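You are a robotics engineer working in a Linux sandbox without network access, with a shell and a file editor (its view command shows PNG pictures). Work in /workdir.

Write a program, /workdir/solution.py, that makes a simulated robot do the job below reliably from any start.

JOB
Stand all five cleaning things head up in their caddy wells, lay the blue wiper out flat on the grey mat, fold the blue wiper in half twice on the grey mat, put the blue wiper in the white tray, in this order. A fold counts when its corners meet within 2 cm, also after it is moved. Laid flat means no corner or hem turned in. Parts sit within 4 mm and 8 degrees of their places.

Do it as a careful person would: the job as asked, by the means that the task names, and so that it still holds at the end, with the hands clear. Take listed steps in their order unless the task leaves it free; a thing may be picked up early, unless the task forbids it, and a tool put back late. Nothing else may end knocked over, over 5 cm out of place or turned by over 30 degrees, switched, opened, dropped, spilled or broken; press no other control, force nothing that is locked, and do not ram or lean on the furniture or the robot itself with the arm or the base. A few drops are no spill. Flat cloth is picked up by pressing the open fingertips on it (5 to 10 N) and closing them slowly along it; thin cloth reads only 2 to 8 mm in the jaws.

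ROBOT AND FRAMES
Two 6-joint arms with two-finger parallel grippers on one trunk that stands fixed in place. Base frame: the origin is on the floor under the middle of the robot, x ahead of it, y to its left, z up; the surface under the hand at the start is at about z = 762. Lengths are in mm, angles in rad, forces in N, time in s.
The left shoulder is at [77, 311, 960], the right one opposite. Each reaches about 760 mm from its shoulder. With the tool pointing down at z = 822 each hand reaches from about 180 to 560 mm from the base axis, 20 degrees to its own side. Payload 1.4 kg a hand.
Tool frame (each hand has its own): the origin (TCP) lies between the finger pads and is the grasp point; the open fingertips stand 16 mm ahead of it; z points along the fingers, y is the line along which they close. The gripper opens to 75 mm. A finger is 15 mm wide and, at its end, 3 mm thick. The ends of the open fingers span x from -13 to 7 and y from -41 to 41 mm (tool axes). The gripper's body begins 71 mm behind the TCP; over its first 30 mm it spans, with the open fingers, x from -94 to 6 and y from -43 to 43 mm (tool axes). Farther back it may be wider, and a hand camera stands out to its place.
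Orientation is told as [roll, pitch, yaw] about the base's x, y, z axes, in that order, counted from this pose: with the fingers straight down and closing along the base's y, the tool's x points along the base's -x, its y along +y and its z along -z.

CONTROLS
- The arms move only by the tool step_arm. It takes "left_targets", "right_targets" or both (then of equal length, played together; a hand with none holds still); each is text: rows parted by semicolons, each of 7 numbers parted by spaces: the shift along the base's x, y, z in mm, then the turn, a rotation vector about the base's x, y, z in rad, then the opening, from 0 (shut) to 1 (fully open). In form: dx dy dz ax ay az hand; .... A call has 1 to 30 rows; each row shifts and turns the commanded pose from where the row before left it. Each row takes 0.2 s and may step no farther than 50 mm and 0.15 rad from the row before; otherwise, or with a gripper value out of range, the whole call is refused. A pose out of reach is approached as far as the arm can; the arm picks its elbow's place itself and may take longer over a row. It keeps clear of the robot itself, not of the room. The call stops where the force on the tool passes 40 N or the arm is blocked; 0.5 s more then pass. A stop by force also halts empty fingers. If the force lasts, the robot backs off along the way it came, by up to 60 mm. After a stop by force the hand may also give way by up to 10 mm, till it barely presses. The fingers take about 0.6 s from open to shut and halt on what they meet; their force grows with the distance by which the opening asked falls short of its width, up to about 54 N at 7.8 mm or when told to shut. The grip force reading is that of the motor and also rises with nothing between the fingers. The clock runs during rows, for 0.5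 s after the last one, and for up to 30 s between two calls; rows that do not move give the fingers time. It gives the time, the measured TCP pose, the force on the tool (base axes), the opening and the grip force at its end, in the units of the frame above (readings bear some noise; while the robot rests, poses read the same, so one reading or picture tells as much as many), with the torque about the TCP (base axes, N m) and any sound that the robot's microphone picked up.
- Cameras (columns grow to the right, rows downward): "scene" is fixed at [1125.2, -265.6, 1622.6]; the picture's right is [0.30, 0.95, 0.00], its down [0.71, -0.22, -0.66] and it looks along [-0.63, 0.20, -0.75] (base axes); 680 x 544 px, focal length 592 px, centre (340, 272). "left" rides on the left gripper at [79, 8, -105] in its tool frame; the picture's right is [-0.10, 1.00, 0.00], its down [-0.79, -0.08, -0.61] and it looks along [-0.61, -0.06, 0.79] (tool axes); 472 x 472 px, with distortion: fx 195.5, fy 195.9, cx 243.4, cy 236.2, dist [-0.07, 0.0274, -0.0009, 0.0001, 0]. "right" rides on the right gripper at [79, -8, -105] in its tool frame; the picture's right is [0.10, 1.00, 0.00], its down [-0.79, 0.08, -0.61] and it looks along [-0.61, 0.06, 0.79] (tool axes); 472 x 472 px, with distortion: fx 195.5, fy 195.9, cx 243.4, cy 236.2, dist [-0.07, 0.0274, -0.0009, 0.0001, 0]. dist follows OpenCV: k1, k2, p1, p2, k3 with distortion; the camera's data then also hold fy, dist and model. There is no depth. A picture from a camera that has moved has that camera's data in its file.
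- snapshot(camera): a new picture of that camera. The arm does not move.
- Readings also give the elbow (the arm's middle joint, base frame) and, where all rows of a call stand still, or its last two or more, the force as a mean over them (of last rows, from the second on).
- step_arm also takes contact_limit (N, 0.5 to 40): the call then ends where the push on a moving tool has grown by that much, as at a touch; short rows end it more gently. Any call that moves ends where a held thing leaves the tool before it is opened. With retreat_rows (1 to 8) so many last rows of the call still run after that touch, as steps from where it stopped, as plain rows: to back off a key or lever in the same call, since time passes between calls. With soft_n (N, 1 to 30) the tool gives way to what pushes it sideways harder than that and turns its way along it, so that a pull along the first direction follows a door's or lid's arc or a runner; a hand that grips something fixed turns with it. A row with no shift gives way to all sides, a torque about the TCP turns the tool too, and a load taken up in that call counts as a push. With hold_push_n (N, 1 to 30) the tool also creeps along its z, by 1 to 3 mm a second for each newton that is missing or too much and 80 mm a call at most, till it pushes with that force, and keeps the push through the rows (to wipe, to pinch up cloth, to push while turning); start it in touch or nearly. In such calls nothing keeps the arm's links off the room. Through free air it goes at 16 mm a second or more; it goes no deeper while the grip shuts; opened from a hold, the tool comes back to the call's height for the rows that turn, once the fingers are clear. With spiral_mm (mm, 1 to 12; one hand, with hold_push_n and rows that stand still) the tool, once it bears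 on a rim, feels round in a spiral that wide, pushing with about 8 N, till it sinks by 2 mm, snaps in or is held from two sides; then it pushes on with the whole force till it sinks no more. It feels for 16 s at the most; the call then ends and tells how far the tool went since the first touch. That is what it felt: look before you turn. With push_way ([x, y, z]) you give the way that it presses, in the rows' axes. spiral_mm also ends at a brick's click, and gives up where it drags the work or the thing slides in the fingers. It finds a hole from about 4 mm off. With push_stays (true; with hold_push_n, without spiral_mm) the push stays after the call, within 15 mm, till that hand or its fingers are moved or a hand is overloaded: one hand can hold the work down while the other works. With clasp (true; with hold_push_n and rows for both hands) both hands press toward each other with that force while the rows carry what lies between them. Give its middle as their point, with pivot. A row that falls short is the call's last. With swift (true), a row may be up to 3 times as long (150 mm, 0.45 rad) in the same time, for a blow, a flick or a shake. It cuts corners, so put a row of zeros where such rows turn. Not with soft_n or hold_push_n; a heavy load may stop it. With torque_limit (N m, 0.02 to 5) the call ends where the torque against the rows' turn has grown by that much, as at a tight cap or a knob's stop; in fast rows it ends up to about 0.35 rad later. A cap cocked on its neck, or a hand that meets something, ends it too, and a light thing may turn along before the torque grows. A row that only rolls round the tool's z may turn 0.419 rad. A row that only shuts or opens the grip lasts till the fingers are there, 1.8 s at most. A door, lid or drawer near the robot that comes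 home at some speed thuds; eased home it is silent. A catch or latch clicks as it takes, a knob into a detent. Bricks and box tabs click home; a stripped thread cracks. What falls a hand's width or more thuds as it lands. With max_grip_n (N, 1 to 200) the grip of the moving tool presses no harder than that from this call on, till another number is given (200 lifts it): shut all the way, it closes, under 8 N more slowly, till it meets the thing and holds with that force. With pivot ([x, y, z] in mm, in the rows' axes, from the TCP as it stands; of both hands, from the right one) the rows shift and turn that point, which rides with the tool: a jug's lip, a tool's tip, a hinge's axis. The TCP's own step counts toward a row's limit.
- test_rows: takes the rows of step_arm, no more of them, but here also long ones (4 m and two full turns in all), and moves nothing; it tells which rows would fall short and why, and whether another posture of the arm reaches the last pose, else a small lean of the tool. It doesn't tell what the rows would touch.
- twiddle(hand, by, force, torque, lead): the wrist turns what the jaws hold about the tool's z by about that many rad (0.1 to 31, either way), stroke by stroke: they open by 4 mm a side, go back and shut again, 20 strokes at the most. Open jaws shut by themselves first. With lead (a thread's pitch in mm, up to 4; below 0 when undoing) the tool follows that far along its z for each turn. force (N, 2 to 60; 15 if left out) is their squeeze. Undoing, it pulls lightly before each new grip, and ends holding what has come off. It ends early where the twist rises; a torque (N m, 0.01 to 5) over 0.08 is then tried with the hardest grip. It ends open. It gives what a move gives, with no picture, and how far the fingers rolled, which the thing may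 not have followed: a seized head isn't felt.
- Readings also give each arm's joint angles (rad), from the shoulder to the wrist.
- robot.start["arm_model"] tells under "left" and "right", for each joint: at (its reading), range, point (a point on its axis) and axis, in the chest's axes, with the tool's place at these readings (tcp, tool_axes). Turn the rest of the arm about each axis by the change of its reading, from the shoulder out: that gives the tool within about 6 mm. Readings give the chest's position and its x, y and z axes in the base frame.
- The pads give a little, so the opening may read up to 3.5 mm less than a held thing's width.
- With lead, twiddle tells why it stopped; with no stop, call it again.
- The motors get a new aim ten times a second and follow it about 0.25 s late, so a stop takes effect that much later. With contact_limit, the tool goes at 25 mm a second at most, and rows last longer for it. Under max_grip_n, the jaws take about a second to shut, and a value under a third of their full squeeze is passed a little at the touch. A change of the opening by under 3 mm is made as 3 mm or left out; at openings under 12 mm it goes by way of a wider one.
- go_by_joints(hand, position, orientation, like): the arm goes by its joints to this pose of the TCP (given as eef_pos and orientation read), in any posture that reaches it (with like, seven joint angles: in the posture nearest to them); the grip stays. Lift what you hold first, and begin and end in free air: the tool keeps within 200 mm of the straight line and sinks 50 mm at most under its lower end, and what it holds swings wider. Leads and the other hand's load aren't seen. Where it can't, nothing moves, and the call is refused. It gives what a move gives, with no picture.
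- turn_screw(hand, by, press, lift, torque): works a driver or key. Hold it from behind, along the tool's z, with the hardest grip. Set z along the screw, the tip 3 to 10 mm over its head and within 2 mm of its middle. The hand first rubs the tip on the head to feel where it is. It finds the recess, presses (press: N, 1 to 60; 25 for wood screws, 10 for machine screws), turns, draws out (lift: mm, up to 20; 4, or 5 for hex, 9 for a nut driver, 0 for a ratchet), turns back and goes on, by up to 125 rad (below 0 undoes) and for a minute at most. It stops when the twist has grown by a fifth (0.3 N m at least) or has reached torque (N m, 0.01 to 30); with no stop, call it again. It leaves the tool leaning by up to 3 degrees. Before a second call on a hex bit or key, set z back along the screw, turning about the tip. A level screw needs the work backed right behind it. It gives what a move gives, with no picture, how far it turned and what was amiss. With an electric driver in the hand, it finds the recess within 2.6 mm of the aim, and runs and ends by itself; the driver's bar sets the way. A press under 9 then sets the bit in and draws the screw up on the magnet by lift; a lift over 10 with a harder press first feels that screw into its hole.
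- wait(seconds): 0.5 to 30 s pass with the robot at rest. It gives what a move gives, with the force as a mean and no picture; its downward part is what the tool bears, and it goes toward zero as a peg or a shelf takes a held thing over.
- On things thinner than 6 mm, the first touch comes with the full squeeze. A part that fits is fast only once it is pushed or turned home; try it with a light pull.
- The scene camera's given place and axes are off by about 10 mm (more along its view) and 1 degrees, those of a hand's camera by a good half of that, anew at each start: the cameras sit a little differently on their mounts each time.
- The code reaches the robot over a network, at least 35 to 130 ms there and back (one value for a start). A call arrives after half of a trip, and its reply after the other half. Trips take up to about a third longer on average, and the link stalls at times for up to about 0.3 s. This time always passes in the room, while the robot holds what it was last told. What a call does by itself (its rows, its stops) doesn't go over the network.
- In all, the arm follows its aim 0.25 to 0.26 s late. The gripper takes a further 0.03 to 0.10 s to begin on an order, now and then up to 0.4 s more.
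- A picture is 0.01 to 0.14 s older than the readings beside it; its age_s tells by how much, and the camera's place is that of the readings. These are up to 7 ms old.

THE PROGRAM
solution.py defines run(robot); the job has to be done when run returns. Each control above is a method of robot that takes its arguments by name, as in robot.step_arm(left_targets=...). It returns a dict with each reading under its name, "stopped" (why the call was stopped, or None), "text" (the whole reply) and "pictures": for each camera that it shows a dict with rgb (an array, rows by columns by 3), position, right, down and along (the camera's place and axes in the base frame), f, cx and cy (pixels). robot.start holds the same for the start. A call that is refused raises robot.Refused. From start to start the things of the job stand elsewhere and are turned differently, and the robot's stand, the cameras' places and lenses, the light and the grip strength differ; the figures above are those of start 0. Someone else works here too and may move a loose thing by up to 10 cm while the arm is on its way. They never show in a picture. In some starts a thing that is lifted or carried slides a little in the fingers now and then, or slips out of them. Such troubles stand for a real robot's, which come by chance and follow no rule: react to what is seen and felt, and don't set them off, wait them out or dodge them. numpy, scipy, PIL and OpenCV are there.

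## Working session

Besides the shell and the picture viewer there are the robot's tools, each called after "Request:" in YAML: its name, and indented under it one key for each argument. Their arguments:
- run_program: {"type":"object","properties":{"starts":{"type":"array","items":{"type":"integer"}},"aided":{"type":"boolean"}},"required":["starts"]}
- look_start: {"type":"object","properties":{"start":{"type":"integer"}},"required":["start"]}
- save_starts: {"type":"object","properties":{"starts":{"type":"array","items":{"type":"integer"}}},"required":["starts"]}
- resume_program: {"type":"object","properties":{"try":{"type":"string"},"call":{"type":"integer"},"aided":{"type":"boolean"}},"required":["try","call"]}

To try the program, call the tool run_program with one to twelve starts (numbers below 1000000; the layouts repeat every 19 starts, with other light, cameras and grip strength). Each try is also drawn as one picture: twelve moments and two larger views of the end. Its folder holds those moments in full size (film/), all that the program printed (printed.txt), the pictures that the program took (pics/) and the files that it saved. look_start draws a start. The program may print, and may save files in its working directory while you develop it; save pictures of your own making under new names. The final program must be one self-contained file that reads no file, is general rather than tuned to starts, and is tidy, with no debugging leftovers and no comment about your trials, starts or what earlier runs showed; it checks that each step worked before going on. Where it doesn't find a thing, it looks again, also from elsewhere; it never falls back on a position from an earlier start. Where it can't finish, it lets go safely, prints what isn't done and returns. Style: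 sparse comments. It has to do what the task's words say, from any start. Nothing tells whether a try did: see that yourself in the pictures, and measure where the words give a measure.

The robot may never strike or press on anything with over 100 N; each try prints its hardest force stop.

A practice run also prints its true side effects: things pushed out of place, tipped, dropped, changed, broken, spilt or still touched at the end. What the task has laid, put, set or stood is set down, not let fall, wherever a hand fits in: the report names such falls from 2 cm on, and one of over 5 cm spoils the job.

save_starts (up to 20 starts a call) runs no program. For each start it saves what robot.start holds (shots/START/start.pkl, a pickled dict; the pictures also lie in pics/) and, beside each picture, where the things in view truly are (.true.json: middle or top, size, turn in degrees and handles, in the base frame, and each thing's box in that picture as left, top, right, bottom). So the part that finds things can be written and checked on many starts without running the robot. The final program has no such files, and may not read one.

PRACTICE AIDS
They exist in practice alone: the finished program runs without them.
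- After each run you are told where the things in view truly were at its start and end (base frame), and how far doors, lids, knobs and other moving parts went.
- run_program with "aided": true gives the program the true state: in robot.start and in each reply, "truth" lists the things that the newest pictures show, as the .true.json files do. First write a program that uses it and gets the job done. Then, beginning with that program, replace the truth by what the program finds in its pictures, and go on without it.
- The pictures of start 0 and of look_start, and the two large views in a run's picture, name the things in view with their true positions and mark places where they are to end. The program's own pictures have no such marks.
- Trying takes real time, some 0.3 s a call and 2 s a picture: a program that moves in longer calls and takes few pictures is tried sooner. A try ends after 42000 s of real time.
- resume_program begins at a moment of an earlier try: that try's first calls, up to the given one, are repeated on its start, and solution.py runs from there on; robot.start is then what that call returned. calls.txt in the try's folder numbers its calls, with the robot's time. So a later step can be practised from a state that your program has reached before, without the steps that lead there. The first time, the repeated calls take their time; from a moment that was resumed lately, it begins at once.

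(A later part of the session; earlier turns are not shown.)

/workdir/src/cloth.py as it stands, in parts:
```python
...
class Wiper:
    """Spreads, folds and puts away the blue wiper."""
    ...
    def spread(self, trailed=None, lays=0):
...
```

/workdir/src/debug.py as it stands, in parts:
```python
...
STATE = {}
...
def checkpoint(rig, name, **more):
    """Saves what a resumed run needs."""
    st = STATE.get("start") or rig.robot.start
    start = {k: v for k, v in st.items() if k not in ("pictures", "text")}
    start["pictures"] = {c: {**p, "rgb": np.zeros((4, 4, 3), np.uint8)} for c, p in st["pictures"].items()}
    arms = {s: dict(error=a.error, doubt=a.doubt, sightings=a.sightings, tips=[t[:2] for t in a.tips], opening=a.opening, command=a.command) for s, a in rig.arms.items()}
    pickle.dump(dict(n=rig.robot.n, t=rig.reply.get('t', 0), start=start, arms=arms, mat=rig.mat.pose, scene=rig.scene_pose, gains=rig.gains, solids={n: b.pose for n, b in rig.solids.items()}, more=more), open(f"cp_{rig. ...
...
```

```bash
cd /workdir && cat src/geom.py src/cam.py src/sheet.py src/models.py src/debug.py exp_lib.py exp_a.py b.sh
```

```text
import itertools
from collections import namedtuple

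import cv2
import numpy as np
from scipy import ndimage, optimize
from scipy.spatial.transform import Rotation

X, Y, Z = np.eye(3)
TOOL_DOWN = np.diag([-1.0, 1.0, -1.0])
SIDES = ("left", "right")


def vec(*values):
    return np.array(values, float)


def norm(v):
    return float(np.linalg.norm(v))


def unit(v):
    v = np.asarray(v, float)
    return v / np.maximum(np.linalg.norm(v, axis=-1, keepdims=True), 1e-9)


def rot(rotvec):
    return cv2.Rodrigues(np.asarray(rotvec, float))[0]


def rotvec(R):
    return Rotation.from_matrix(R[:3, :3]).as_rotvec()


def wrap(angle, period=2 * np.pi):
    return (angle + period / 2) % period - period / 2


def heading(angle):
    return vec(np.cos(angle), np.sin(angle), 0)


def bearing(v):
    return float(np.arctan2(v[1], v[0]))


def pose(p=(0, 0, 0), R=None):
    T = np.eye(4)
    T[:3, 3] = p
    if R is not None:
        T[:3, :3] = R
    return T


def inv(T):
    return pose(-T[:3, :3].T @ T[:3, 3], T[:3, :3].T)


def apply(T, points):
    return np.asarray(points, float) @ T[:3, :3].T + T[:3, 3]


def shifted(T, shift):
    return pose(T[:3, 3] + shift, T[:3, :3])


def nudged(T, twist):
    """T shifted by twist[:3] and turned about its own origin by twist[3:]."""
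    return pose(T[:3, 3] + twist[:3], rot(twist[3:]) @ T[:3, :3])


def twist_between(A, B):
    return np.r_[B[:3, 3] - A[:3, 3], rotvec(B[:3, :3] @ A[:3, :3].T)]


def tool_pose(p, yaw=0.0, lean=0.0, way=0.0):
    """Fingers down, turned by yaw, then leaned so that they point toward the heading `way`."""
    return pose(p, rot(lean * np.cross(heading(way), Z)) @ rot(yaw * Z) @ TOOL_DOWN)
# Ranges of log(red / green), log(blue / green) and brightness, where the mat reads (140, 140, 140).
COLOURS = {
    "mat": ((-0.08, 0.10), (-0.07, 0.07), (80, 215)),
    "table": ((-1.6, -0.13), (-0.25, 0.03), (12, 170)),
    "wiper": ((-0.85, -0.15), (0.14, 0.50), (28, 255)),
    "slate": ((-0.22, 0.00), (0.10, 0.32), (50, 215)),
    "white": ((-0.13, 0.12), (-0.10, 0.08), (70, 260)),
    "tray": ((-0.06, 0.12), (-0.09, 0.06), (95, 260)),
    "frosted": ((-0.15, 0.15), (-0.10, 0.08), (45, 220)),
    "black": ((-0.10, 0.25), (-0.08, 0.22), (5, 95)),
    "green": ((-1.8, -0.35), (-0.9, -0.33), (25, 170)),
    "orange": ((0.25, 1.3), (-1.9, -0.35), (55, 260)),
    "yellow": ((-0.03, 0.20), (-2.2, -0.50), (70, 260)),
    "blue": ((-2.6, -0.45), (0.28, 1.0), (35, 260)),
    "bristle": ((0.08, 0.28), (-0.50, -0.16), (50, 235)),
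}


def likeness(rgb, colour):
    red, green, blue = (rgb[..., k] + 6.0 for k in range(3))
    value = np.maximum(np.maximum(red, green), blue) - 6.0
    soft = 0.035 + 1.2 / green
    (r0, r1), (b0, b1), (v0, v1) = COLOURS[colour]
    r, b = np.log(red / green), np.log(blue / green)
    out = (np.maximum(np.maximum(r0 - r, r - r1), 0) ** 2 + np.maximum(np.maximum(b0 - b, b - b1), 0) ** 2) / soft ** 2
    out += (np.maximum(v0 - value, 0) / (0.15 * v0)) ** 2 + (np.maximum(value - v1, 0) / (0.1 * v1)) ** 2
    return np.exp(-0.5 * out)


class View:
    """A colour-balanced picture with its lens and the camera's pose."""

    def __init__(self, picture, gain=(1.06, 1.0, 1.0)):
        self.raw = np.asarray(picture["rgb"])
        self.height, self.width = self.raw.shape[:2]
        axes = np.array([picture[k] for k in ("right", "down", "along")], float).T
        self.told = pose(picture["position"], Rotation.from_matrix(axes).as_matrix())
        self.pose, self.spread = self.told, None
        self.focal = vec(picture["f"], picture.get("fy", picture["f"]))
        self.centre = vec(picture["cx"], picture["cy"]) - 0.5
        self.dist = np.array(picture.get("dist", [0] * 5), float)
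        self.image = cv2.GaussianBlur(self.raw.astype(np.float32), (0, 0), 0.6) * np.float32(gain)
        self.covered = np.zeros((self.height, self.width), np.float32)
        self.maps = {}

    @property
    def eye(self):
        return self.pose[:3, 3]

    def distort(self, x, y):
        k1, k2, p1, p2, k3 = self.dist
        r2 = np.minimum(x * x + y * y, 5.0)
        gain = 1 + r2 * (k1 + r2 * (k2 + r2 * k3))
        return (x * gain + 2 * p1 * x * y + p2 * (r2 + 2 * x * x),
                y * gain + p1 * (r2 + 2 * y * y) + 2 * p2 * x * y)

    def pixels(self, local):
        depth = np.maximum(local[..., 2], 0.01)
        bent = self.distort(local[..., 0] / depth, local[..., 1] / depth)
        return np.stack(bent, -1) * self.focal + self.centre

    def project(self, points):
        return self.pixels(apply(inv(self.pose), points))

    def rays(self, pixels):
        seen = (np.asarray(pixels, float) - self.centre) / self.focal
        flat = seen.copy()
        for _ in range(12):
            flat += 0.8 * (seen - np.stack(self.distort(flat[..., 0], flat[..., 1]), -1))
        return unit(np.concatenate([flat, np.ones_like(flat[..., :1])], -1)) @ self.pose[:3, :3].T

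    def on_level(self, pixels, z):
        rays = self.rays(pixels)
        return self.eye + rays * (z - self.eye[2]) / np.minimum(rays[..., 2:], -1e-3)

    def sample(self, pixels, image=None):
        image = self.image if image is None else image
        shape = np.shape(pixels)[:-1]
        flat = np.clip(np.reshape(pixels, (-1, 2)), -10, 2000)
        padded = np.zeros(((len(flat) // 512 + 1) * 512, 2), np.float32)
        padded[:len(flat)] = flat
        got = cv2.remap(image, padded.reshape(-1, 512, 2), None, cv2.INTER_LINEAR, borderMode=cv2.BORDER_REPLICATE)
        return got.reshape(len(padded), -1)[:len(flat)].reshape(shape + image.shape[2:])

    def shows(self, pixels, border=3):
        inside = ((pixels[..., 0] > border) & (pixels[..., 0] < self.width - 1 - border)
                  & (pixels[..., 1] > border) & (pixels[..., 1] < self.height - 1 - border))
        return inside & (self.sample(pixels, self.covered) < 0.5)

    def map(self, colour):
        if colour not in self.maps:
            self.maps[colour] = likeness(self.image, colour).astype(np.float32)
        return self.maps[colour]

    def evidence(self, points, colour):
        """How much the picture shows this colour at these places, and which of them it shows at all."""
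        pixels = self.project(points)
        shown = self.shows(pixels)
        return self.sample(pixels, self.map(colour)) * shown, shown

    def cover(self, corners):
        """Marks what a convex solid with these corners hides."""
        local = apply(inv(self.pose), corners)
        pairs = np.triu_indices(len(local), 1)
        local = np.concatenate([local[pairs[0]] * f + local[pairs[1]] * (1 - f) for f in np.linspace(0, 1, 5)])
        local = local[local[:, 2] > 0.3 * np.linalg.norm(local, axis=1)]
        if len(local) > 2:
            hull = cv2.convexHull(np.round(self.pixels(local)).astype(np.int32))
            cv2.fillConvexPoly(self.covered, hull, 1.0)

    def cover_balls(self, centres, radii):
        for local, radius in zip(apply(inv(self.pose), centres), radii):
            if local[2] > 0.3 * norm(local):
                size = self.focal[0] * (radius + 6) * norm(local) / local[2] ** 2
                cv2.circle(self.covered, tuple(int(round(v)) for v in self.pixels(local)), int(size) + 1, 1.0, -1)
def crossing(first, second):
    """Where two level lines, each a point and a direction, meet."""
    (p, u), (q, v) = first, second
    sine = np.cross(u, v)[2]
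    return p + u * np.cross(q - p, v)[2] / (sine if abs(sine) > 1e-3 else 1e-3)


def line_through(points):
    ux, uy, x, y = cv2.fitLine(np.float32(points[:, :2]), cv2.DIST_HUBER, 2.0, 0.01, 0.01).ravel()
    return vec(x, y, MAT_TOP), vec(ux, uy, 0)


Corner = namedtuple("Corner", "index point inward angle")


class Sheet:
    """The wiper's outline as seen from above, pieced together from pictures."""

    CELL = 2.0
    GRID = np.stack(np.meshgrid(np.arange(140, 900, CELL), np.arange(-720, 520, CELL), [MAT_TOP], indexing="ij"), -1)[:, :, 0]

    def __init__(self, view, solids=(), z=MAT_TOP):
        self.z = z
        self.blue = view.evidence(self.GRID + (z + 1.5 - MAT_TOP) * Z, "wiper")[0]
        for solid in solids:
            self.blue[solid.gap(self.GRID + 5 * Z) < 5] = 0
        self.trace()

    def refine(self, view, centre, radius=90):
        """Takes a part of the outline from a closer picture; what stands up is cut back by both pictures."""
        near = np.linalg.norm((self.GRID - centre)[..., :2], axis=-1) < radius
        blue, shown = view.evidence(self.GRID[near] + (self.z + 1.5 - MAT_TOP) * Z, "wiper")
        if shown[self.blue[near] > 0.5].any() and blue[shown & (self.blue[near] > 0.5)].mean() < 0.4:
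            raise Trouble("the blue wiper isn't where it was seen")
        self.blue[near] = np.where(shown, np.minimum(blue, ndimage.maximum_filter(self.blue, 9)[near]), self.blue[near])
        self.trace()

    def trace(self):
        mask = cv2.morphologyEx(np.uint8(self.blue > 0.55), cv2.MORPH_OPEN, np.ones((2, 2), np.uint8), anchor=(0, 0))
        mask = np.roll(mask, (1, 1), (0, 1))
        contour = max(cv2.findContours(mask, cv2.RETR_EXTERNAL, cv2.CHAIN_APPROX_NONE)[0], key=cv2.contourArea, default=None)
        if contour is None or cv2.contourArea(contour) * self.CELL ** 2 < 4000:
            raise Trouble("the blue wiper isn't in sight")
        ring = ndimage.gaussian_filter1d(self.GRID[contour[:, 0, 1], contour[:, 0, 0]], 1.0, axis=0, mode="wrap")
        twice = np.cross(ring, np.roll(ring, -1, 0))[:, 2].sum()
        ring = np.concatenate([ring, ring[:1]])[::1 if twice > 0 else -1]
        run = np.r_[0, np.cumsum(np.linalg.norm(np.diff(ring, axis=0), axis=1))]
        self.ring = np.stack([np.interp(np.arange(0, run[-1], self.CELL), run, ring[:, k]) for k in range(3)], 1)
        self.area = abs(twice) / 2 + run[-1] * self.CELL / 2
        self.box = np.c_[cv2.boxPoints(cv2.minAreaRect(np.float32(self.ring[:, :2]))), np.full(4, MAT_TOP)]
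        self.middle = self.box.mean(0)
        self.corners = self.find_corners()

    def stretch(self, first, last):
        return self.ring[np.arange(first, first + (last - first) % len(self.ring) + 1) % len(self.ring)]

    def find_corners(self):
        before, after = (unit(np.roll(self.ring, k, 0) - self.ring) for k in (12, -12))
        angles = np.arctan2(np.cross(after, before)[:, 2], (after * before).sum(1)) % (2 * np.pi)
        corners = []
        for k in np.flatnonzero((angles == ndimage.minimum_filter1d(angles, 21, mode="wrap")) & (angles < 2.5)):
            point = crossing(line_through(self.stretch(k - 14, k - 3)), line_through(self.stretch(k + 3, k + 14)))
            corners.append(Corner(k, point if norm(point - self.ring[k]) < 7 else self.ring[k], unit(before[k] + after[k]), angles[k]))
        return corners

    def corner_near(self, point):
        return min(self.corners, key=lambda corner: norm(corner.point - point) + 15 * corner.angle)

    def edge_point(self, point, out):
        """The outermost place of the outline on a line through the point."""
        aside = np.abs(np.cross(self.ring - point, out)[:, 2])
        reach = ((self.ring - point) @ out)[aside < max(6, aside.min() + 1)]
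        return point + out * np.median(reach[reach > reach.max() - 8])

    def quad(self):
        """The four corners, counter-clockwise, at which the outline's sides would meet."""
        corners = self.box[np.argsort([bearing(corner - self.middle) for corner in self.box])]
        for reach in (40, 20):
            lines = []
            for a, b in zip(corners, np.roll(corners, -1, 0)):
                along, across = (self.ring - a) @ (b - a) / norm(b - a) ** 2, np.cross(self.ring - a, unit(b - a))[:, 2]
                side = self.ring[(np.abs(along - 0.5) < 0.42) & (np.abs(across) < reach)]
                lines.append(line_through(side) if len(side) > 20 else (a, unit(b - a)))
            corners = np.array([crossing(lines[k - 1], lines[k]) for k in range(4)])
        return corners

    def misfit(self, length, width):
        """By how many mm the outline departs from a rectangle of this size: in its sides' lengths, and in shape."""
        corners = self.quad()
        ends = np.roll(corners, -1, 0)
        sides = np.linalg.norm(ends - corners, axis=1)
        size = min(np.abs(sides - np.tile(pair, 2)).max() for pair in ((length, width), (width, length)))
        stray = np.abs([np.cross(self.ring - a, unit(b - a))[:, 2] for a, b in zip(corners, ends)]).min(0).max()
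        blunt = np.linalg.norm(self.ring[:, None] - corners, axis=2).min(0).max()
        return float(size), float(max(stray, blunt - 3))
TABLE, MAT_TOP = 760.0, 761.2
MAT_HALF = vec(195.3, 200.3)
CADDY_HALF, CADDY_TOP = (106.0, 29.0), 34.2
# Each well's place along the caddy and its half size.
WELLS = {"alcohol dispenser": (-76.0, 22.5), "swab tube": (-24.0, 15.5), "flux pen": (14.0, 7.9),
         "board brush": (48.0, (10.7, 6.7)), "gel bottle": (86.0, 11.7)}
SHAPES = {
    "alcohol dispenser": Shape([(0, 34.7, 22.2, 22.2, "white"), (34.7, 60.3, 22, 22, "green"),
                                (60.3, 64, 22.2, 22.2, "white"), (64, 72, 22.2, 15, "white"),
                                (72, 86, 14, 14, None), (86, 92, 15, 18, None)]),
    "swab tube": Shape([(0, 35, 15, 15, "frosted"), (35, 67.8, 15.2, 15.2, "orange"), (67.8, 71, 15, 15, None),
                        (71, 85, 15.5, 15.5, "orange")]),
    "flux pen": Shape([(0.5, 88.3, 7.5, 7.5, "yellow"), (88.3, 119, 7.5, 6.7, "black")]),
    "board brush": Shape([(0, 98, (10, 5), (10, 5), "black"), (98, 109.5, (10, 5), (10, 5), None),
                          (109.5, 128, (9.3, 5), (9.3, 5), "bristle")]),
    "gel bottle": Shape([(0, 32.7, 11, 11, "blue"), (32.7, 54.9, 11.3, 11.3, "white"), (54.9, 62.7, 11, 8.3, "blue"),
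                         (62.7, 73.2, 6.7, 6.7, "white"), (73.2, 88, 3, 2, None)]),
}


def mat_shape():
    shape = Shape([(-2, 0, MAT_HALF, MAT_HALF, None)], step=9, beside="table")
    shape.add_rim(shape.ring(MAT_HALF, 0), "mat")
    return shape


def caddy_shape():
    shape = Shape([(0, CADDY_TOP, CADDY_HALF, CADDY_HALF, None)], step=4)
    shape.add_rim(shape.ring(CADDY_HALF, CADDY_TOP), "slate")
    for place, half in WELLS.values():
        shape.add_rim(Shape([(0, 1, half, half, None)]).ring(half, CADDY_TOP) + place * X, "slate", hole=True)
    return shape


MAT, CADDY = mat_shape(), caddy_shape()
TRAY = Shape([(0, 25, (109, 109), (110, 110), "tray")], step=8)
BEAM = Body(Shape([(0, 62, (160, 434), (160, 434), None)]), pose((0, 0, 794)))
import pickle, os, base64, zlib
np.set_printoptions(precision=1, suppress=True, linewidth=200)
LOG = []
STATE = {}
def log(*a):
    with open("dbg.txt", "a") as f:
        print("[%.0f #%d]" % (STATE["rig"].reply.get("t", 0), STATE["rig"].robot.n) if "rig" in STATE else "", *a, file=f)
class Spy:
    def __init__(s, robot):
        s.r = robot; s.start = robot.start; s.Refused = robot.Refused; s.truth = robot.start.get("truth"); s.n = 0
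    def __getattr__(s, name):
        f = getattr(s.r, name)
        def call(**k):
            r = f(**k); s.n += 1
            if name == "snapshot": s.truth = r.get("truth")
            return r
        return call
def record(rig, view, picture):
    STATE["rig"] = rig
    view.number = rig.robot.n
    LOG.append(dict(n=rig.robot.n, cam=view.name, view=view, lens={k: v for k, v in picture.items() if k != "rgb"}, gain=rig.gains[view.name].copy(),
                    truth=rig.robot.truth, tools={s: a.pose for s, a in rig.arms.items()}, gaps={s: a.gap for s, a in rig.arms.items()},
                    joints={s: a.joints for s, a in rig.arms.items()}, t=rig.reply.get("t"), tag=STATE.get("tag")))
    for e in LOG[-12:-11]:
        if "view" in e: e["pose"] = e.pop("view").pose
def dump(rig, **more):
    out = [{**{k: v for k, v in e.items() if k != "view"}, **({"pose": e["view"].pose} if "view" in e else {})} for e in LOG]
    arms = {s: dict(error=a.error, doubt=a.doubt, mount=a.mount, tips=[t[:2] for t in a.tips], sightings=a.sightings) for s, a in rig.arms.items()}
    start = {k: v for k, v in rig.robot.start.items() if k != "pictures"}
    pickle.dump(dict(log=out, arms=arms, mat=rig.mat.pose if rig.mat else None, scene=rig.scene_pose, start=start, gains=rig.gains, **more), open("log.pkl", "wb"))
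def truth(rig, name):
    return next((t for t in rig.robot.truth or [] if name in t["name"]), None)
def checkpoint(rig, name, **more):
    """Saves what a resumed run needs."""
    st = STATE.get("start") or rig.robot.start
    start = {k: v for k, v in st.items() if k not in ("pictures", "text")}
    start["pictures"] = {c: {**p, "rgb": np.zeros((4, 4, 3), np.uint8)} for c, p in st["pictures"].items()}
    arms = {s: dict(error=a.error, doubt=a.doubt, sightings=a.sightings, tips=[t[:2] for t in a.tips], opening=a.opening, command=a.command) for s, a in rig.arms.items()}
    pickle.dump(dict(n=rig.robot.n, t=rig.reply.get('t', 0), start=start, arms=arms, mat=rig.mat.pose, scene=rig.scene_pose, gains=rig.gains, solids={n: b.pose for n, b in rig.solids.items()}, more=more), open(f"cp_{rig.robot.n:04d}_{name}.pkl", "wb"))
def restore(robot):
    Ds = [pickle.loads(zlib.decompress(base64.b64decode(r))) for r in RESUME]
    D = min(Ds, key=lambda D: sum(norm(np.array(D['start']['arm_model'][s]['tcp']) * 0 + D['arms'][s]['command'][:3, 3] - robot.start[s + '_eef_pos']) for s in SIDES) + 10 * abs(D.get('t', 0) - robot.start['t']))
    spy = Spy(robot); now = spy.start; spy.start = STATE["start"] = D["start"]; spy.n = D["n"]
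    rig = Rig(spy); STATE["rig"] = rig
    rig.mat, rig.scene_pose, rig.gains = Body(MAT, D["mat"]), D["scene"], D["gains"]
    rig.solids = {n: Body({**SHAPES, 'caddy': CADDY, 'tray': TRAY}[n], T) for n, T in D.get('solids', {}).items()}
    rig.note(now)
    for s, a in rig.arms.items():
        a.__dict__.update(D["arms"][s]); v = View(D["start"]["pictures"][s]); a.tips = [(*t, v.pixels) for t in a.tips]
    return rig, D["more"]
def fixed(rig, p):
    c = np.array(next(t for t in rig.robot.start['truth'] if t['name'] == 'grey mat')['top']); c[2] = MAT_TOP
    return apply(rig.mat.pose @ inv(pose(c)), p)
def own_corners(rig):
    t = truth(rig, 'blue wiper')
    return t and fixed(rig, np.array(t['own_corners']))
def report(w):
    t = truth(w.rig, 'blue wiper'); S = w.sheet
    if not t: return log('SURVEY area %.2f' % (S.area / SIDE ** 2), np.array(S.misfit(SIDE, SIDE)))
    c = STATE['own'] = own_corners(w.rig); d = np.linalg.norm(c[:, None] - c, axis=2); q = S.quad()
    log('SURVEY open', t['lies_open'], 'area %.2f' % (S.area / SIDE ** 2), 'misfit', np.array(S.misfit(SIDE, SIDE)), 'quad', np.linalg.norm(q - np.roll(q, 1, 0), axis=1).round(),
        'D', d[np.triu_indices(4, 1)].round(), 'z', (c[:, 2] - MAT_TOP).round(), 'top', t['top_z'])
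def judge(w, what, *points):
    LOG[-1].setdefault('marks', []).extend(points)
    if 'own' in STATE:
        d = np.linalg.norm((np.array(points)[:, None] - STATE['own'])[..., :2], axis=2); log('CHOICE', what, d.argmin(1), d.min(1).round())
def why():
    if 'asked' not in STATE: return ''
    rig, paths, o = STATE['asked']; b = {a: a.balls(np.array(paths[a]) if a in paths else [a.aim], o.get('gap')) for a in rig.arms.values()}; out = []
    for a, p in paths.items():
        q = a.joints_for(np.array(p)); m = a.chain.margin(q); j = np.minimum(q - a.chain.range[:, 0] - vec(0, 0, .25, 0, .1, 0), a.chain.range[:, 1] - q)[m.argmin()].argmin()
        near = min((room(b[a], [s]).min(), n) for n, s in rig.solids.items())
        out.append('%s reach %.2f %d/%d j%d beam %.0f room %.0f %s' % (a.side[0], m.min(), m.argmin(), len(m), j, room(b[a], []).min(), *near))
    return '; '.join(out) + ' apart %.0f' % apart(*b.values()).min()
RESUME = None
def true_solids(rig):
    for t in rig.robot.start['truth']:
        n={'cleaning caddy':'caddy','white tray':'tray','cleaning gel bottle':'gel bottle'}.get(t['name'],t['name'])
        sh={**SHAPES,'caddy':CADDY,'tray':TRAY}.get(n)
        if sh:
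            R=rot(np.radians(t['yaw'])*Z)
            if t['tilt']>45: R=R@rot(np.pi/2*X)
            rig.solids[n]=Body(sh,pose(fixed(rig,np.array(t['centre']))-R[:,2]*t['size'][2]/2,R))
def setup(robot):
    if RESUME:
        rig,STATE['more']=restore(robot)
        if not rig.solids: true_solids(rig)
        return rig
    rig=Rig(Spy(robot)); rig.find_mat(); true_solids(rig); STATE['more']={}
    rig.park(rig.left)
    for arm in (rig.right,rig.left):
        rig.calibrate(arm); e=arm.error
        log(arm.side,len(arm.sightings),len(arm.tips),np.degrees(e[:6]),e[6:9],np.degrees(e[9:12]),e[12:15],np.degrees(e[15:18]))
        rig.park(arm)
    checkpoint(rig,'cal')
    return rig
def run(robot):
    import traceback
    rig=setup(robot)
    try: main(rig)
    except Exception: log(traceback.format_exc()[-700:]); print('EXCEPTION')
    dump(rig)
def main(rig):
    STATE['go on']=True
    w=Wiper(rig); w.spread(STATE['more'].get('trailed')); checkpoint(rig,'flat')
#!/bin/bash
# b.sh "a.py b.py" [checkpoint glob]
cat /workdir/exp_lib.py $1 > /tmp/main.py; python3 /workdir/build.py /tmp/main.py "${@:2}"
```

```bash
cd /workdir && cat > exp_a.py <<'E'
def main(rig):
    STATE['go on']=False; STATE['steps']=7
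    w=Wiper(rig); w.spread(STATE['more'].get('trailed'), STATE['more'].get('lays',0)); checkpoint(rig,'flat')
E
./b.sh exp_a.py && cat src/shape.py src/kin.py sv.py
```

```text
class Shape:
    """A stack of round or oblong sections along z: (foot, top, half size at foot, at top, colour)."""

    def __init__(self, sections, step=3.0, beside=None):
        self.sections, self.step, self.beside = sections, step, beside
        self.round = np.isscalar(sections[0][2])
        self.length = max(section[1] for section in sections)
        self.radius = max(norm(np.atleast_1d(half)) for section in sections for half in section[2:4])
        self.edges = []
        for foot, top, low, high, colour in sections:
            if colour:
                self.add_solid(self.ring(low, foot), self.ring(high, top), colour)

    def ring(self, half, z):
        if self.round:
            angles = np.arange(40) * np.pi / 20
            return np.c_[half * np.cos(angles), half * np.sin(angles), np.full(40, z)]
        return np.c_[np.array([[1, -1], [1, 1], [-1, 1], [-1, -1]]) * half, np.full(4, z)]

    def add_edge(self, a, b, faces, colour):
        count = max(1, round(norm(b - a) / self.step))
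        for f in (np.arange(count) + 0.5) / count:
            self.edges.append((a + f * (b - a), unit(b - a), *faces, min(1.0, norm(b - a) / self.step), colour))
        self.table = None

    def add_solid(self, low, high, colour):
        sides = unit(np.cross(np.roll(low, -1, 0) - low, high - low))
        for k, side in enumerate(sides):
            after = (k + 1) % len(low)
            self.add_edge(low[k], low[after], (side, -Z, side - Z), colour)
            self.add_edge(high[k], high[after], (side, Z, side + Z), colour)
            self.add_edge(low[k], high[k], (side, sides[k - 1], side + sides[k - 1]), colour)

    def add_rim(self, ring, colour, hole=False):
        """The border of a level face: an edge from whichever side above it is seen."""
        for a, b in zip(ring, np.roll(ring, -1, 0)):
            self.add_edge(a, b, (Z, -Z, np.cross(b - a, -Z if hole else Z)), colour)

    def gap(self, local):
        """Distance of points from the surface, below zero inside."""
        gaps = []
        for foot, top, low, high, _ in self.sections:
            f = np.clip((local[..., 2] - foot) / (top - foot), 0, 1)
            if self.round:
                across = [np.hypot(local[..., 0], local[..., 1]) - (low + f * (high - low))]
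            else:
                across = [np.abs(local[..., k]) - (low[k] + f * (high[k] - low[k])) for k in (0, 1)]
            parts = np.array(across + [np.maximum(foot - local[..., 2], local[..., 2] - top)])
            gaps.append(np.sqrt((np.maximum(parts, 0) ** 2).sum(0)) + np.minimum(parts.max(0), 0))
        return np.min(gaps, 0)

    def outline(self, eye):
        """Points of the outline seen from eye, with tangent, outward direction, weight and colour."""
        if self.table is None:
            self.table = [np.array(column) for column in zip(*self.edges)]
        point, tangent, first, second, out, weight, colour = self.table
        toward = unit(eye - point)
        keep = ((first * toward).sum(1) > 0) != ((second * toward).sum(1) > 0)
        return point[keep], tangent[keep], unit(out[keep]), weight[keep], colour[keep]


class Body:
    """A shape at a pose, with the covariance of that pose (None where it is taken as known)."""

    def __init__(self, shape, T=None, spread=None):
        self.shape, self.pose, self.spread = shape, T, spread
        self.found = self.share = 0.0

    def gap(self, points):
        return self.shape.gap(apply(inv(self.pose), points))


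def spread_of(shift, turn):
    return np.diag(np.r_[np.broadcast_to(shift, 3), np.radians(np.broadcast_to(turn, 3))] ** 2)


def hidden(points, eye, solids):
    out = np.zeros(len(points), bool)
    if len(points) and solids:
        runs = np.r_[np.arange(2, 30, 3.0), np.arange(30, 220, 6.0)]
        along = points[:, None] + unit(eye - points)[:, None] * runs[:, None]
        for solid in solids:
            out |= solid.gap(along).min(1) < -0.3
    return out


def find_edges(view, pixels, normals, colours, reach, beside):
    """Searches along each normal for the place where its colour ends."""
    offsets = np.arange(-reach - 3, reach + 3.01, 0.5)
    profile = view.sample(pixels[:, None] + normals[:, None] * offsets[:, None])
    width = len(offsets) - 12
    part = lambda shift: profile[:, 6 + shift:6 + shift + width]
    inner, outer = (part(-3) + part(-4)) / 2, (part(3) + part(4)) / 2
    slope = np.linalg.norm(part(1) - part(-1), axis=2)
    score = np.zeros(slope.shape)
    for colour in set(colours):
        rows = colours == colour
        other = likeness(outer[rows], beside) if beside else 1 - likeness(outer[rows], colour)
        if colour == "slate":
            other = np.maximum(other, np.clip((inner[rows].sum(2) / (outer[rows].sum(2) + 1) - 1.1) * 4, 0, 1))
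        score[rows] = likeness(inner[rows], colour) * other
    score *= slope / (slope + 0.06 * inner.max(2) + 3) * np.exp(-0.4 * (offsets[6:-6] / reach) ** 2)
    score[:, 1:-1] *= (slope[:, 1:-1] >= slope[:, :-2]) & (slope[:, 1:-1] >= slope[:, 2:])
    best = score[:, 1:-1].argmax(1) + 1
    rows = np.arange(len(pixels))
    before, peak, after = (slope[rows, best + k] for k in (-1, 0, 1))
    found = offsets[6:-6][best] + 0.25 * (before - after) / np.minimum(before - 2 * peak + after, -1e-3)
    found = pixels + normals * found[:, None]
    return found, (score[rows, best] > 0.15) & view.shows(found)


def match_outline(view, body, reach, solids):
    point, tangent, out, weight, colour = body.shape.outline(apply(inv(body.pose), view.eye))
    world = apply(body.pose, point)
    pixels = view.project(world)
    keep = view.shows(pixels)
    keep[keep] = ~hidden(world[keep], view.eye, solids)
    if not keep.any():
        return None
    point, world, pixels, weight = point[keep], world[keep], pixels[keep], weight[keep]
    tangent = view.project(world + 0.1 * tangent[keep] @ body.pose[:3, :3].T) - pixels
    normal = unit(np.c_[tangent[:, 1], -tangent[:, 0]])
    outward = view.project(world + 0.1 * out[keep] @ body.pose[:3, :3].T) - pixels
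    normal *= np.where((outward * normal).sum(1) < 0, -1, 1)[:, None]
    weight = weight * np.minimum(np.linalg.norm(tangent, axis=1) * 10 * body.shape.step / 3, 1.5)
    found, good = find_edges(view, pixels, normal, colour[keep], reach, body.shape.beside)
    return point[good], found[good], normal[good], weight[good], weight.sum()


def align(views, bodies, reaches=(8, 4, 2, 2), others=()):
    """Moves the uncertain cameras and bodies until the outlines lie on the pictures' edges."""
    free = [item for item in (*views, *bodies) if item.spread is not None]
    slot = {id(item): slice(6 * k, 6 * k + 6) for k, item in enumerate(free)}
    start = [item.pose for item in free]
    prior = np.zeros((6 * len(free),) * 2)
    for item in free:
        prior[slot[id(item)], slot[id(item)]] = np.linalg.inv(item.spread)
    x = np.zeros(len(prior))
    solids = [body for body in (*bodies, *others) if body.shape.length > 3]
    for reach in reaches:
        matches = [(view, body, match_outline(view, body, reach, solids)) for view in views for body in bodies]
        matches = [match for match in matches if match[2] is not None]
        for scale in (reach / 2, reach / 4, reach / 5):
            info, pull = np.zeros_like(prior), np.zeros_like(x)
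            tally = {id(body): [0.0, 1e-6] for body in bodies}
            for view, body, (point, found, normal, weight, total) in matches:
                world = apply(body.pose, point)
                pixels = view.project(world)
                miss = ((pixels - found) * normal).sum(1)
                slope = np.stack([((view.project(world + 0.1 * a) - pixels) * normal).sum(1) * 10 for a in (X, Y, Z)], 1)
                J = np.zeros((len(point), len(x)))
                for item, sign in ((view, -1), (body, 1)):
                    if id(item) in slot:
                        J[:, slot[id(item)]] = sign * np.c_[slope, np.cross(world - item.pose[:3, 3], slope)]
                w = weight / (1 + (miss / max(scale, 0.5)) ** 2) ** 2 / (0.7 + 0.3 * reach) ** 2 * 2
                info += J.T @ (J * w[:, None])
                pull += J.T @ (w * miss)
                tally[id(body)][0] += weight[np.abs(miss) < 1.2].sum()
                tally[id(body)][1] += total
            if free:
                x -= np.linalg.solve(info + prior, pull + prior @ x)
            for item, first in zip(free, start):
                item.pose = nudged(first, x[slot[id(item)]])
    for body in bodies:
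        body.found, body.share = tally[id(body)][0], tally[id(body)][0] / tally[id(body)][1]
    for item in free:
        item.info = info[slot[id(item)], slot[id(item)]]
def turns(axis, angles):
    """Rotation matrices about one axis for an array of angles."""
    K = np.cross(np.eye(3), axis)
    angles = np.asarray(angles, float)[..., None, None]
    return np.eye(3) + np.sin(angles) * K + (1 - np.cos(angles)) * (K @ K)


class Chain:
    """Kinematics of an arm with a base turn, three parallel joints and two crossing wrist joints."""

    JOINTS = [0, 1, 3, 4, 5, 6]

    def __init__(self, start, side):
        model = start["arm_model"][side]
        chest = pose(start["chest position"])
        pick = lambda key: np.array(model[key], float)[self.JOINTS]
        self.at, self.range = pick("at"), pick("range")
        self.point, self.axis = apply(chest, pick("point")), unit(pick("axis"))
        R = Rotation.from_matrix(np.array(model["tool_axes"], float).T).as_matrix()
        self.tool = chest @ pose(model["tcp"], R)
        self.base = self.point[0]
        self.outward = np.cross(self.axis[1], Z)
        wrist = self.point[4] + self.axis[4] * ((self.point[5] - self.point[4]) @ self.axis[4])
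        self.wrist = apply(inv(self.tool), wrist)
        self.links = self.in_plane(np.array([*self.point[1:4], wrist]))

    def in_plane(self, points):
        """Height plus i times reach: a turn of the parallel joints is then a complex factor."""
        return points[..., 2] + 1j * ((points - self.base) @ self.outward)

    def frames(self, q):
        """Tool pose, joint points and joint axes for joint angles (..., 6)."""
        q = np.asarray(q, float)
        R, t = np.broadcast_to(np.eye(3), q.shape[:-1] + (3, 3)), np.zeros(3)
        points, axes = [], []
        for j in range(6):
            points.append(R @ self.point[j] + t)
            axes.append(R @ self.axis[j])
            R = R @ turns(self.axis[j], q[..., j] - self.at[j])
            t = points[j] - R @ self.point[j]
        T = np.zeros(q.shape[:-1] + (4, 4))
        T[..., :3, :3], T[..., :3, 3], T[..., 3, 3] = R, t, 1
        return T @ self.tool, np.stack(points, -2), np.stack(axes, -2)

    def forward(self, q):
        return self.frames(q)[0]

    def inverse(self, T):
        """Joint angles (elbow up) for tool poses (..., 4, 4); beyond its reach the elbow's is far out of range."""
        R = T[..., :3, :3]
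        wrist = R @ self.wrist + T[..., :3, 3] - self.base
        swing = wrap(np.arctan2(wrist[..., 1], wrist[..., 0]) - bearing(self.outward))
        M = turns(Z, -swing) @ R @ self.tool[:3, :3].T
        across, fifth, sixth = self.axis[1], self.axis[4], self.axis[5]
        aim = M @ sixth
        slope, level = across @ np.cross(fifth, sixth), across @ sixth
        sway = np.arcsin(np.clip(aim @ across * np.sign(slope), -1, 1)) - np.arctan(level / slope)
        flat = lambda v: v[..., 2] + 1j * (v @ self.outward)
        pitch = np.angle(flat(aim) / flat(turns(fifth, sway) @ sixth))
        spun = np.swapaxes(turns(across, pitch) @ turns(fifth, sway), -1, -2) @ M @ fifth
        roll = np.arctan2(spun @ np.cross(sixth, fifth), spun @ fifth)
        upper, fore, last = np.diff(self.links)
        span = (wrist[..., 2] + self.base[2] + 1j * np.hypot(wrist[..., 0], wrist[..., 1])
                - last * np.exp(1j * pitch) - self.links[0])
        cosine = (np.abs(span) ** 2 - abs(upper) ** 2 - abs(fore) ** 2) / (2 * abs(upper) * abs(fore))
        elbow = np.arccos(np.clip(cosine, -1, 1)) - np.angle(fore / upper)
        shoulder = np.angle(span / (upper + fore * np.exp(1j * elbow)))
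        q = self.at + np.stack([swing * self.axis[0, 2], shoulder, elbow - np.clip(cosine - 1, 0, 0.2) * 5,
                                pitch - shoulder - elbow, sway, roll], -1)
        middle = self.range.mean(1)
        return middle + wrap(q - middle)

    def margin(self, q):
        """How far the joints are from their ends; a nearly straight elbow counts as one."""
        low = self.range[:, 0] + vec(0, 0, 0.25, 0, 0.1, 0)
        high = self.range[:, 1] - vec(0, 0, 0, 0, 0.1, 0)
        return np.minimum(q - low, high - q).min(-1)

    def loads(self, q):
        """Rough gravity torques on the joints, N m."""
        T, points, axes = self.frames(q)
        hand = T[..., :3, :3] @ vec(-45, 0, -90) + T[..., :3, 3]
        centres = np.concatenate([(points[..., 1:5, :] + points[..., 2:6, :]) / 2, hand[..., None, :]], -2)
        weights = vec(11.8, 8.8, 4.4, 3.9, 6.9) * (np.arange(1, 6) >= np.arange(6)[:, None])
        moments = weights @ centres - weights.sum(1)[:, None] * points
        return (np.cross(moments, -Z) * axes).sum(-1) / 1000
exec(open('dev.py').read())
# sv.py 'run globs' ncols [cell] [tags]: top views of the surveys
ims=[]; cell=float(sys.argv[3]) if len(sys.argv)>3 else 2; tags=(sys.argv[4] if len(sys.argv)>4 else 'survey').split(','); nc=int(sys.argv[2])
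for g in sys.argv[1].split():
  for run in sorted(glob.glob('runs/'+g),key=lambda r:(r[:9],len(r),r)):
    if not os.path.exists(run+'/log.pkl'): continue
    D=load_run(run); row=[]
    for e in D['log']:
        if e['cam']=='scene' and e['tag'] in tags:
            v=view_of(e)
            try: S=Sheet(v)
            except Trouble: continue
            im,f=top_view(v,S.middle,half=220,cell=cell); im=np.ascontiguousarray(np.clip(im*1.15,0,255).astype(np.uint8))
            for p in e.get('marks',[]): cv2.circle(im,tuple(int(x) for x in f(p)),7,(0,255,0),1,cv2.LINE_AA)
            t=tdict(e['truth'] or []).get('blue wiper')
            if t:
                for k,p in enumerate(fixed_of(D,np.array(t['own_corners']))): q=f(v.on_level(v.project(p),763)); dots(im,q,(255,0,0),r=2); text(im,k,q+3,(255,60,60),0.4)
            text(im,f"{run[14:]} #{e['n']} {t['lies_open'] if t else ''}"); row.append(im)
    ims+=row+[row[0]*0]*(-len(row)%nc if os.environ.get('ROWS') else 0) if row else []
save('a',grid(ims,nc))
```

Request:
run_program:
  starts: [0,1,2,3,4,5,6,7]
  aided: true

```text
start 0: the program ran to its end; ended at 230 s after 147 calls; force stops 0; side effects: none; picture: runs/037_start0/film.png
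truly, at the start (base frame, mm): cleaning caddy middle [390.0, 441.0, 778.0], turned -166.0 degrees; alcohol dispenser middle [415.0, 206.0, 806.0], turned 11.0 degrees; swab tube middle [405.0, 326.0, 803.0], turned 45.0 degrees; flux pen middle [266.0, 281.0, 767.0], turned 1.0 degrees; board brush middle [335.0, 279.0, 776.0], turned 3.0 degrees; cleaning gel bottle middle [536.0, 252.0, 804.0], turned 68.0 degrees; blue wiper middle [356.0, -339.0, 783.0], its own corners [[290.0, -286.0, 769.0], [348.0, -405.0, 761.0], [368.0, -409.0, 761.0], [383.0, -223.0, 763.0]], 27% lying open; grey mat top [455.0, -50.0, 762.0], turned -90.0 degrees; wiper tray top [600.0, -375.0, 764.0], turned -90.0 degrees; white tray middle [600.0, -375.0, 772.0], turned -90.0 degrees
truly, at the end (base frame, mm): cleaning caddy middle [390.0, 441.0, 778.0], turned -166.0 degrees; alcohol dispenser middle [415.0, 206.0, 806.0], turned 11.0 degrees; swab tube middle [405.0, 326.0, 803.0], turned 45.0 degrees; flux pen middle [266.0, 281.0, 767.0], turned 1.0 degrees; board brush middle [335.0, 279.0, 776.0], turned 3.0 degrees; cleaning gel bottle middle [536.0, 252.0, 804.0], turned 68.0 degrees; blue wiper middle [437.0, -40.0, 764.0], its own corners [[575.0, -193.0, 763.0], [587.0, 101.0, 768.0], [297.0, 111.0, 763.0], [304.0, -169.0, 763.0]], 96% lying open; grey mat top [455.0, -50.0, 762.0], turned -90.0 degrees; wiper tray top [600.0, -375.0, 764.0], turned -90.0 degrees; white tray middle [600.0, -375.0, 772.0], turned -90.0 degrees

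start 1: the program ran to its end; ended at 445 s after 279 calls; force stops 0; side effects: none; picture: runs/037_start1/film.png
truly, at the start (base frame, mm): cleaning caddy middle [528.0, 207.0, 779.0], turned 106.0 degrees; alcohol dispenser middle [410.0, 150.0, 806.0], turned -85.0 degrees; swab tube middle [412.0, 240.0, 803.0], turned -127.0 degrees; flux pen middle [236.0, 288.0, 767.0], turned 164.0 degrees; board brush middle [334.0, 226.0, 776.0], turned 0.0 degrees; cleaning gel bottle middle [347.0, 129.0, 804.0], turned -113.0 degrees; blue wiper middle [314.0, -441.0, 784.0], its own corners [[269.0, -379.0, 762.0], [291.0, -492.0, 772.0], [319.0, -508.0, 761.0], [362.0, -343.0, 761.0]], 23% lying open; grey mat top [455.0, -100.0, 762.0], turned -90.0 degrees; wiper tray top [635.0, -425.0, 764.0], turned -83.0 degrees; white tray middle [635.0, -425.0, 772.0], turned -83.0 degrees
truly, at the end (base frame, mm): cleaning caddy middle [528.0, 207.0, 779.0], turned 106.0 degrees; alcohol dispenser middle [410.0, 150.0, 806.0], turned -85.0 degrees; swab tube middle [412.0, 240.0, 803.0], turned -127.0 degrees; flux pen middle [236.0, 288.0, 767.0], turned 164.0 degrees; board brush middle [334.0, 226.0, 776.0], turned 0.0 degrees; cleaning gel bottle middle [347.0, 129.0, 804.0], turned -113.0 degrees; blue wiper middle [498.0, -104.0, 768.0], its own corners [[568.0, 30.0, 763.0], [592.0, -245.0, 767.0], [365.0, -126.0, 763.0], [594.0, -3.0, 763.0]], 54% lying open; grey mat top [455.0, -100.0, 762.0], turned -90.0 degrees; wiper tray top [635.0, -425.0, 764.0], turned -83.0 degrees; white tray middle [635.0, -425.0, 772.0], turned -83.0 degrees
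EXCEPTION

start 2: the program ran to its end; ended at 444 s after 245 calls; force stops 0; side effects: none; picture: runs/037_start2/film.png
truly, at the start (base frame, mm): cleaning caddy middle [511.0, 219.0, 779.0], turned 111.0 degrees; alcohol dispenser middle [398.0, 198.0, 806.0], turned 71.0 degrees; swab tube middle [390.0, 267.0, 803.0], turned -8.0 degrees; flux pen middle [243.0, 273.0, 777.0], turned -3.0 degrees; board brush middle [286.0, 275.0, 776.0], turned 0.0 degrees; cleaning gel bottle middle [275.0, 395.0, 804.0], turned 141.0 degrees; blue wiper middle [301.0, -392.0, 778.0], its own corners [[234.0, -342.0, 761.0], [266.0, -470.0, 788.0], [317.0, -462.0, 772.0], [351.0, -276.0, 761.0]], 30% lying open; grey mat top [405.0, -50.0, 762.0], turned -90.0 degrees; wiper tray top [571.0, -380.0, 764.0], turned -95.0 degrees; white tray middle [571.0, -380.0, 772.0], turned -95.0 degrees
truly, at the end (base frame, mm): cleaning caddy middle [511.0, 219.0, 779.0], turned 111.0 degrees; alcohol dispenser middle [398.0, 198.0, 806.0], turned 71.0 degrees; swab tube middle [390.0, 267.0, 803.0], turned -8.0 degrees; flux pen middle [243.0, 273.0, 777.0], turned -3.0 degrees; board brush middle [286.0, 275.0, 776.0], turned 0.0 degrees; cleaning gel bottle middle [275.0, 395.0, 804.0], turned 141.0 degrees; blue wiper middle [338.0, -220.0, 774.0], its own corners [[331.0, -177.0, 763.0], [441.0, -55.0, 764.0], [220.0, -222.0, 763.0], [343.0, -390.0, 768.0]], 41% lying open; grey mat top [405.0, -50.0, 762.0], turned -90.0 degrees; wiper tray top [571.0, -380.0, 764.0], turned -95.0 degrees; white tray middle [571.0, -380.0, 772.0], turned -95.0 degrees; white plastic bag middle [631.0, 560.0, 788.0]
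EXCEPTION

start 3: the program ran to its end; ended at 302 s after 190 calls; force stops 0; side effects: none; picture: runs/037_start3/film.png
truly, at the start (base frame, mm): cleaning caddy middle [514.0, 508.0, 778.0], turned 103.0 degrees; alcohol dispenser middle [524.0, 282.0, 806.0], turned -141.0 degrees; swab tube middle [414.0, 513.0, 803.0], turned -1.0 degrees; flux pen middle [347.0, 408.0, 767.0], turned 15.0 degrees; board brush middle [293.0, 379.0, 776.0], turned 3.0 degrees; cleaning gel bottle middle [409.0, 344.0, 804.0], turned 85.0 degrees; blue wiper middle [289.0, -260.0, 779.0], its own corners [[230.0, -208.0, 761.0], [260.0, -343.0, 761.0], [331.0, -325.0, 774.0], [337.0, -153.0, 761.0]], 27% lying open; grey mat top [405.0, 50.0, 762.0], turned -90.0 degrees; wiper tray top [628.0, -277.0, 764.0], turned -88.0 degrees
truly, at the end (base frame, mm): cleaning caddy middle [514.0, 508.0, 778.0], turned 103.0 degrees; alcohol dispenser middle [524.0, 282.0, 806.0], turned -141.0 degrees; swab tube middle [414.0, 513.0, 803.0], turned -1.0 degrees; flux pen middle [347.0, 408.0, 767.0], turned 15.0 degrees; board brush middle [293.0, 379.0, 776.0], turned 3.0 degrees; cleaning gel bottle middle [409.0, 344.0, 804.0], turned 85.0 degrees; blue wiper middle [374.0, 52.0, 769.0], its own corners [[409.0, -72.0, 769.0], [390.0, 146.0, 769.0], [367.0, 199.0, 763.0], [385.0, -86.0, 763.0]], 33% lying open; grey mat top [405.0, 50.0, 762.0], turned -90.0 degrees; wiper tray top [628.0, -277.0, 764.0], turned -88.0 degrees
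EXCEPTION

start 4: the program ran to its end; ended at 301 s after 172 calls; force stops 0; side effects: none; picture: runs/037_start4/film.png
truly, at the start (base frame, mm): cleaning caddy middle [582.0, 373.0, 778.0], turned -88.0 degrees; alcohol dispenser middle [486.0, 301.0, 806.0], turned -71.0 degrees; swab tube middle [470.0, 513.0, 803.0], turned -132.0 degrees; flux pen middle [312.0, 366.0, 767.0], turned -5.0 degrees; board brush middle [386.0, 376.0, 776.0], turned 0.0 degrees; cleaning gel bottle middle [720.0, 378.0, 804.0], turned -149.0 degrees; blue wiper middle [402.0, -250.0, 780.0], its own corners [[353.0, -205.0, 762.0], [352.0, -314.0, 782.0], [437.0, -320.0, 772.0], [475.0, -178.0, 761.0]], 25% lying open; grey mat top [505.0, 50.0, 762.0], turned -90.0 degrees; wiper tray top [668.0, -266.0, 764.0], turned -86.0 degrees
truly, at the end (base frame, mm): cleaning caddy middle [582.0, 373.0, 778.0], turned -88.0 degrees; alcohol dispenser middle [486.0, 301.0, 806.0], turned -71.0 degrees; swab tube middle [470.0, 513.0, 803.0], turned -132.0 degrees; flux pen middle [312.0, 366.0, 767.0], turned -5.0 degrees; board brush middle [386.0, 376.0, 776.0], turned 0.0 degrees; cleaning gel bottle middle [720.0, 378.0, 804.0], turned -149.0 degrees; blue wiper middle [490.0, 31.0, 764.0], its own corners [[345.0, 179.0, 763.0], [345.0, -115.0, 763.0], [632.0, -112.0, 768.0], [633.0, 176.0, 771.0]], 97% lying open; grey mat top [505.0, 50.0, 762.0], turned -90.0 degrees; wiper tray top [668.0, -266.0, 764.0], turned -86.0 degrees

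start 5: the program ran to its end; ended at 231 s after 147 calls; force stops 0; side effects: none; picture: runs/037_start5/film.png
truly, at the start (base frame, mm): cleaning caddy middle [617.0, 363.0, 778.0], turned 118.0 degrees; alcohol dispenser middle [532.0, 200.0, 808.0], turned 84.0 degrees; swab tube middle [348.0, 455.0, 803.0], turned -98.0 degrees; flux pen middle [433.0, 408.0, 767.0], turned 12.0 degrees; board brush middle [386.0, 326.0, 776.0], turned 0.0 degrees; cleaning gel bottle middle [488.0, 325.0, 804.0], turned 19.0 degrees; blue wiper middle [406.0, -305.0, 781.0], its own corners [[349.0, -243.0, 763.0], [373.0, -376.0, 776.0], [420.0, -378.0, 782.0], [451.0, -212.0, 761.0]], 26% lying open; grey mat top [505.0, 0.0, 762.0], turned -90.0 degrees; wiper tray top [650.0, -325.0, 764.0], turned -90.0 degrees
truly, at the end (base frame, mm): cleaning caddy middle [617.0, 363.0, 778.0], turned 118.0 degrees; alcohol dispenser middle [532.0, 200.0, 808.0], turned 84.0 degrees; swab tube middle [348.0, 455.0, 803.0], turned -98.0 degrees; flux pen middle [433.0, 408.0, 767.0], turned 12.0 degrees; board brush middle [386.0, 326.0, 776.0], turned 0.0 degrees; cleaning gel bottle middle [488.0, 325.0, 804.0], turned 19.0 degrees; blue wiper middle [488.0, -18.0, 763.0], its own corners [[344.0, 130.0, 763.0], [635.0, 128.0, 764.0], [635.0, -164.0, 764.0], [341.0, -165.0, 763.0]], 98% lying open; grey mat top [505.0, 0.0, 762.0], turned -90.0 degrees; wiper tray top [650.0, -325.0, 764.0], turned -90.0 degrees

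start 6: the program ran to its end; ended at 260 s after 168 calls; force stops 0; side effects: esd wiper on the floor; picture: runs/037_start6/film.png
truly, at the start (base frame, mm): cleaning caddy middle [584.0, 328.0, 778.0], turned 80.0 degrees; alcohol dispenser middle [381.0, 247.0, 806.0], turned -101.0 degrees; swab tube middle [445.0, 327.0, 803.0], turned 67.0 degrees; flux pen middle [197.0, 372.0, 768.0], turned -179.0 degrees; board brush middle [283.0, 325.0, 776.0], turned -1.0 degrees; cleaning gel bottle middle [290.0, 440.0, 804.0], turned 176.0 degrees; blue wiper middle [300.0, -296.0, 782.0], its own corners [[245.0, -243.0, 761.0], [271.0, -364.0, 768.0], [300.0, -360.0, 782.0], [360.0, -226.0, 760.0]], 27% lying open; grey mat top [405.0, 0.0, 762.0], turned -90.0 degrees; wiper tray top [564.0, -329.0, 764.0], turned -85.0 degrees; white plastic bag middle [631.0, 610.0, 788.0]
truly, at the end (base frame, mm): cleaning caddy middle [584.0, 328.0, 778.0], turned 80.0 degrees; alcohol dispenser middle [381.0, 247.0, 806.0], turned -101.0 degrees; swab tube middle [445.0, 327.0, 803.0], turned 67.0 degrees; flux pen middle [197.0, 372.0, 768.0], turned -179.0 degrees; board brush middle [283.0, 325.0, 776.0], turned -1.0 degrees; cleaning gel bottle middle [290.0, 440.0, 804.0], turned 176.0 degrees; blue wiper middle [189.0, -30.0, 59.0], its own corners [[237.0, -65.0, 36.0], [167.0, 125.0, 47.0], [219.0, -40.0, 47.0], [187.0, -188.0, 29.0]], 27% lying open; grey mat top [405.0, 0.0, 762.0], turned -90.0 degrees; wiper tray top [564.0, -329.0, 764.0], turned -85.0 degrees
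EXCEPTION

start 7: the program ran to its end; ended at 280 s after 177 calls; force stops 0; side effects: none; picture: runs/037_start7/film.png
truly, at the start (base frame, mm): cleaning caddy middle [527.0, 471.0, 778.0], turned -147.0 degrees; alcohol dispenser middle [405.0, 338.0, 806.0], turned -57.0 degrees; swab tube middle [371.0, 465.0, 803.0], turned -90.0 degrees; flux pen middle [244.0, 432.0, 777.0], turned 0.0 degrees; board brush middle [288.0, 425.0, 776.0], turned -3.0 degrees; cleaning gel bottle middle [229.0, 342.0, 804.0], turned -93.0 degrees; blue wiper middle [313.0, -239.0, 779.0], its own corners [[264.0, -199.0, 761.0], [279.0, -318.0, 770.0], [318.0, -296.0, 789.0], [380.0, -165.0, 761.0]], 27% lying open; grey mat top [405.0, 100.0, 762.0], turned -90.0 degrees; wiper tray top [618.0, -209.0, 764.0], turned -77.0 degrees; white tray middle [618.0, -209.0, 772.0], turned -77.0 degrees
truly, at the end (base frame, mm): cleaning caddy middle [527.0, 471.0, 778.0], turned -147.0 degrees; alcohol dispenser middle [405.0, 338.0, 806.0], turned -57.0 degrees; swab tube middle [371.0, 465.0, 803.0], turned -90.0 degrees; flux pen middle [244.0, 432.0, 777.0], turned 0.0 degrees; board brush middle [288.0, 425.0, 776.0], turned -3.0 degrees; cleaning gel bottle middle [229.0, 342.0, 804.0], turned -93.0 degrees; blue wiper middle [431.0, 81.0, 764.0], its own corners [[574.0, -71.0, 763.0], [575.0, 221.0, 765.0], [289.0, 232.0, 763.0], [290.0, -50.0, 763.0]], 98% lying open; grey mat top [405.0, 100.0, 762.0], turned -90.0 degrees; wiper tray top [618.0, -209.0, 764.0], turned -77.0 degrees
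```

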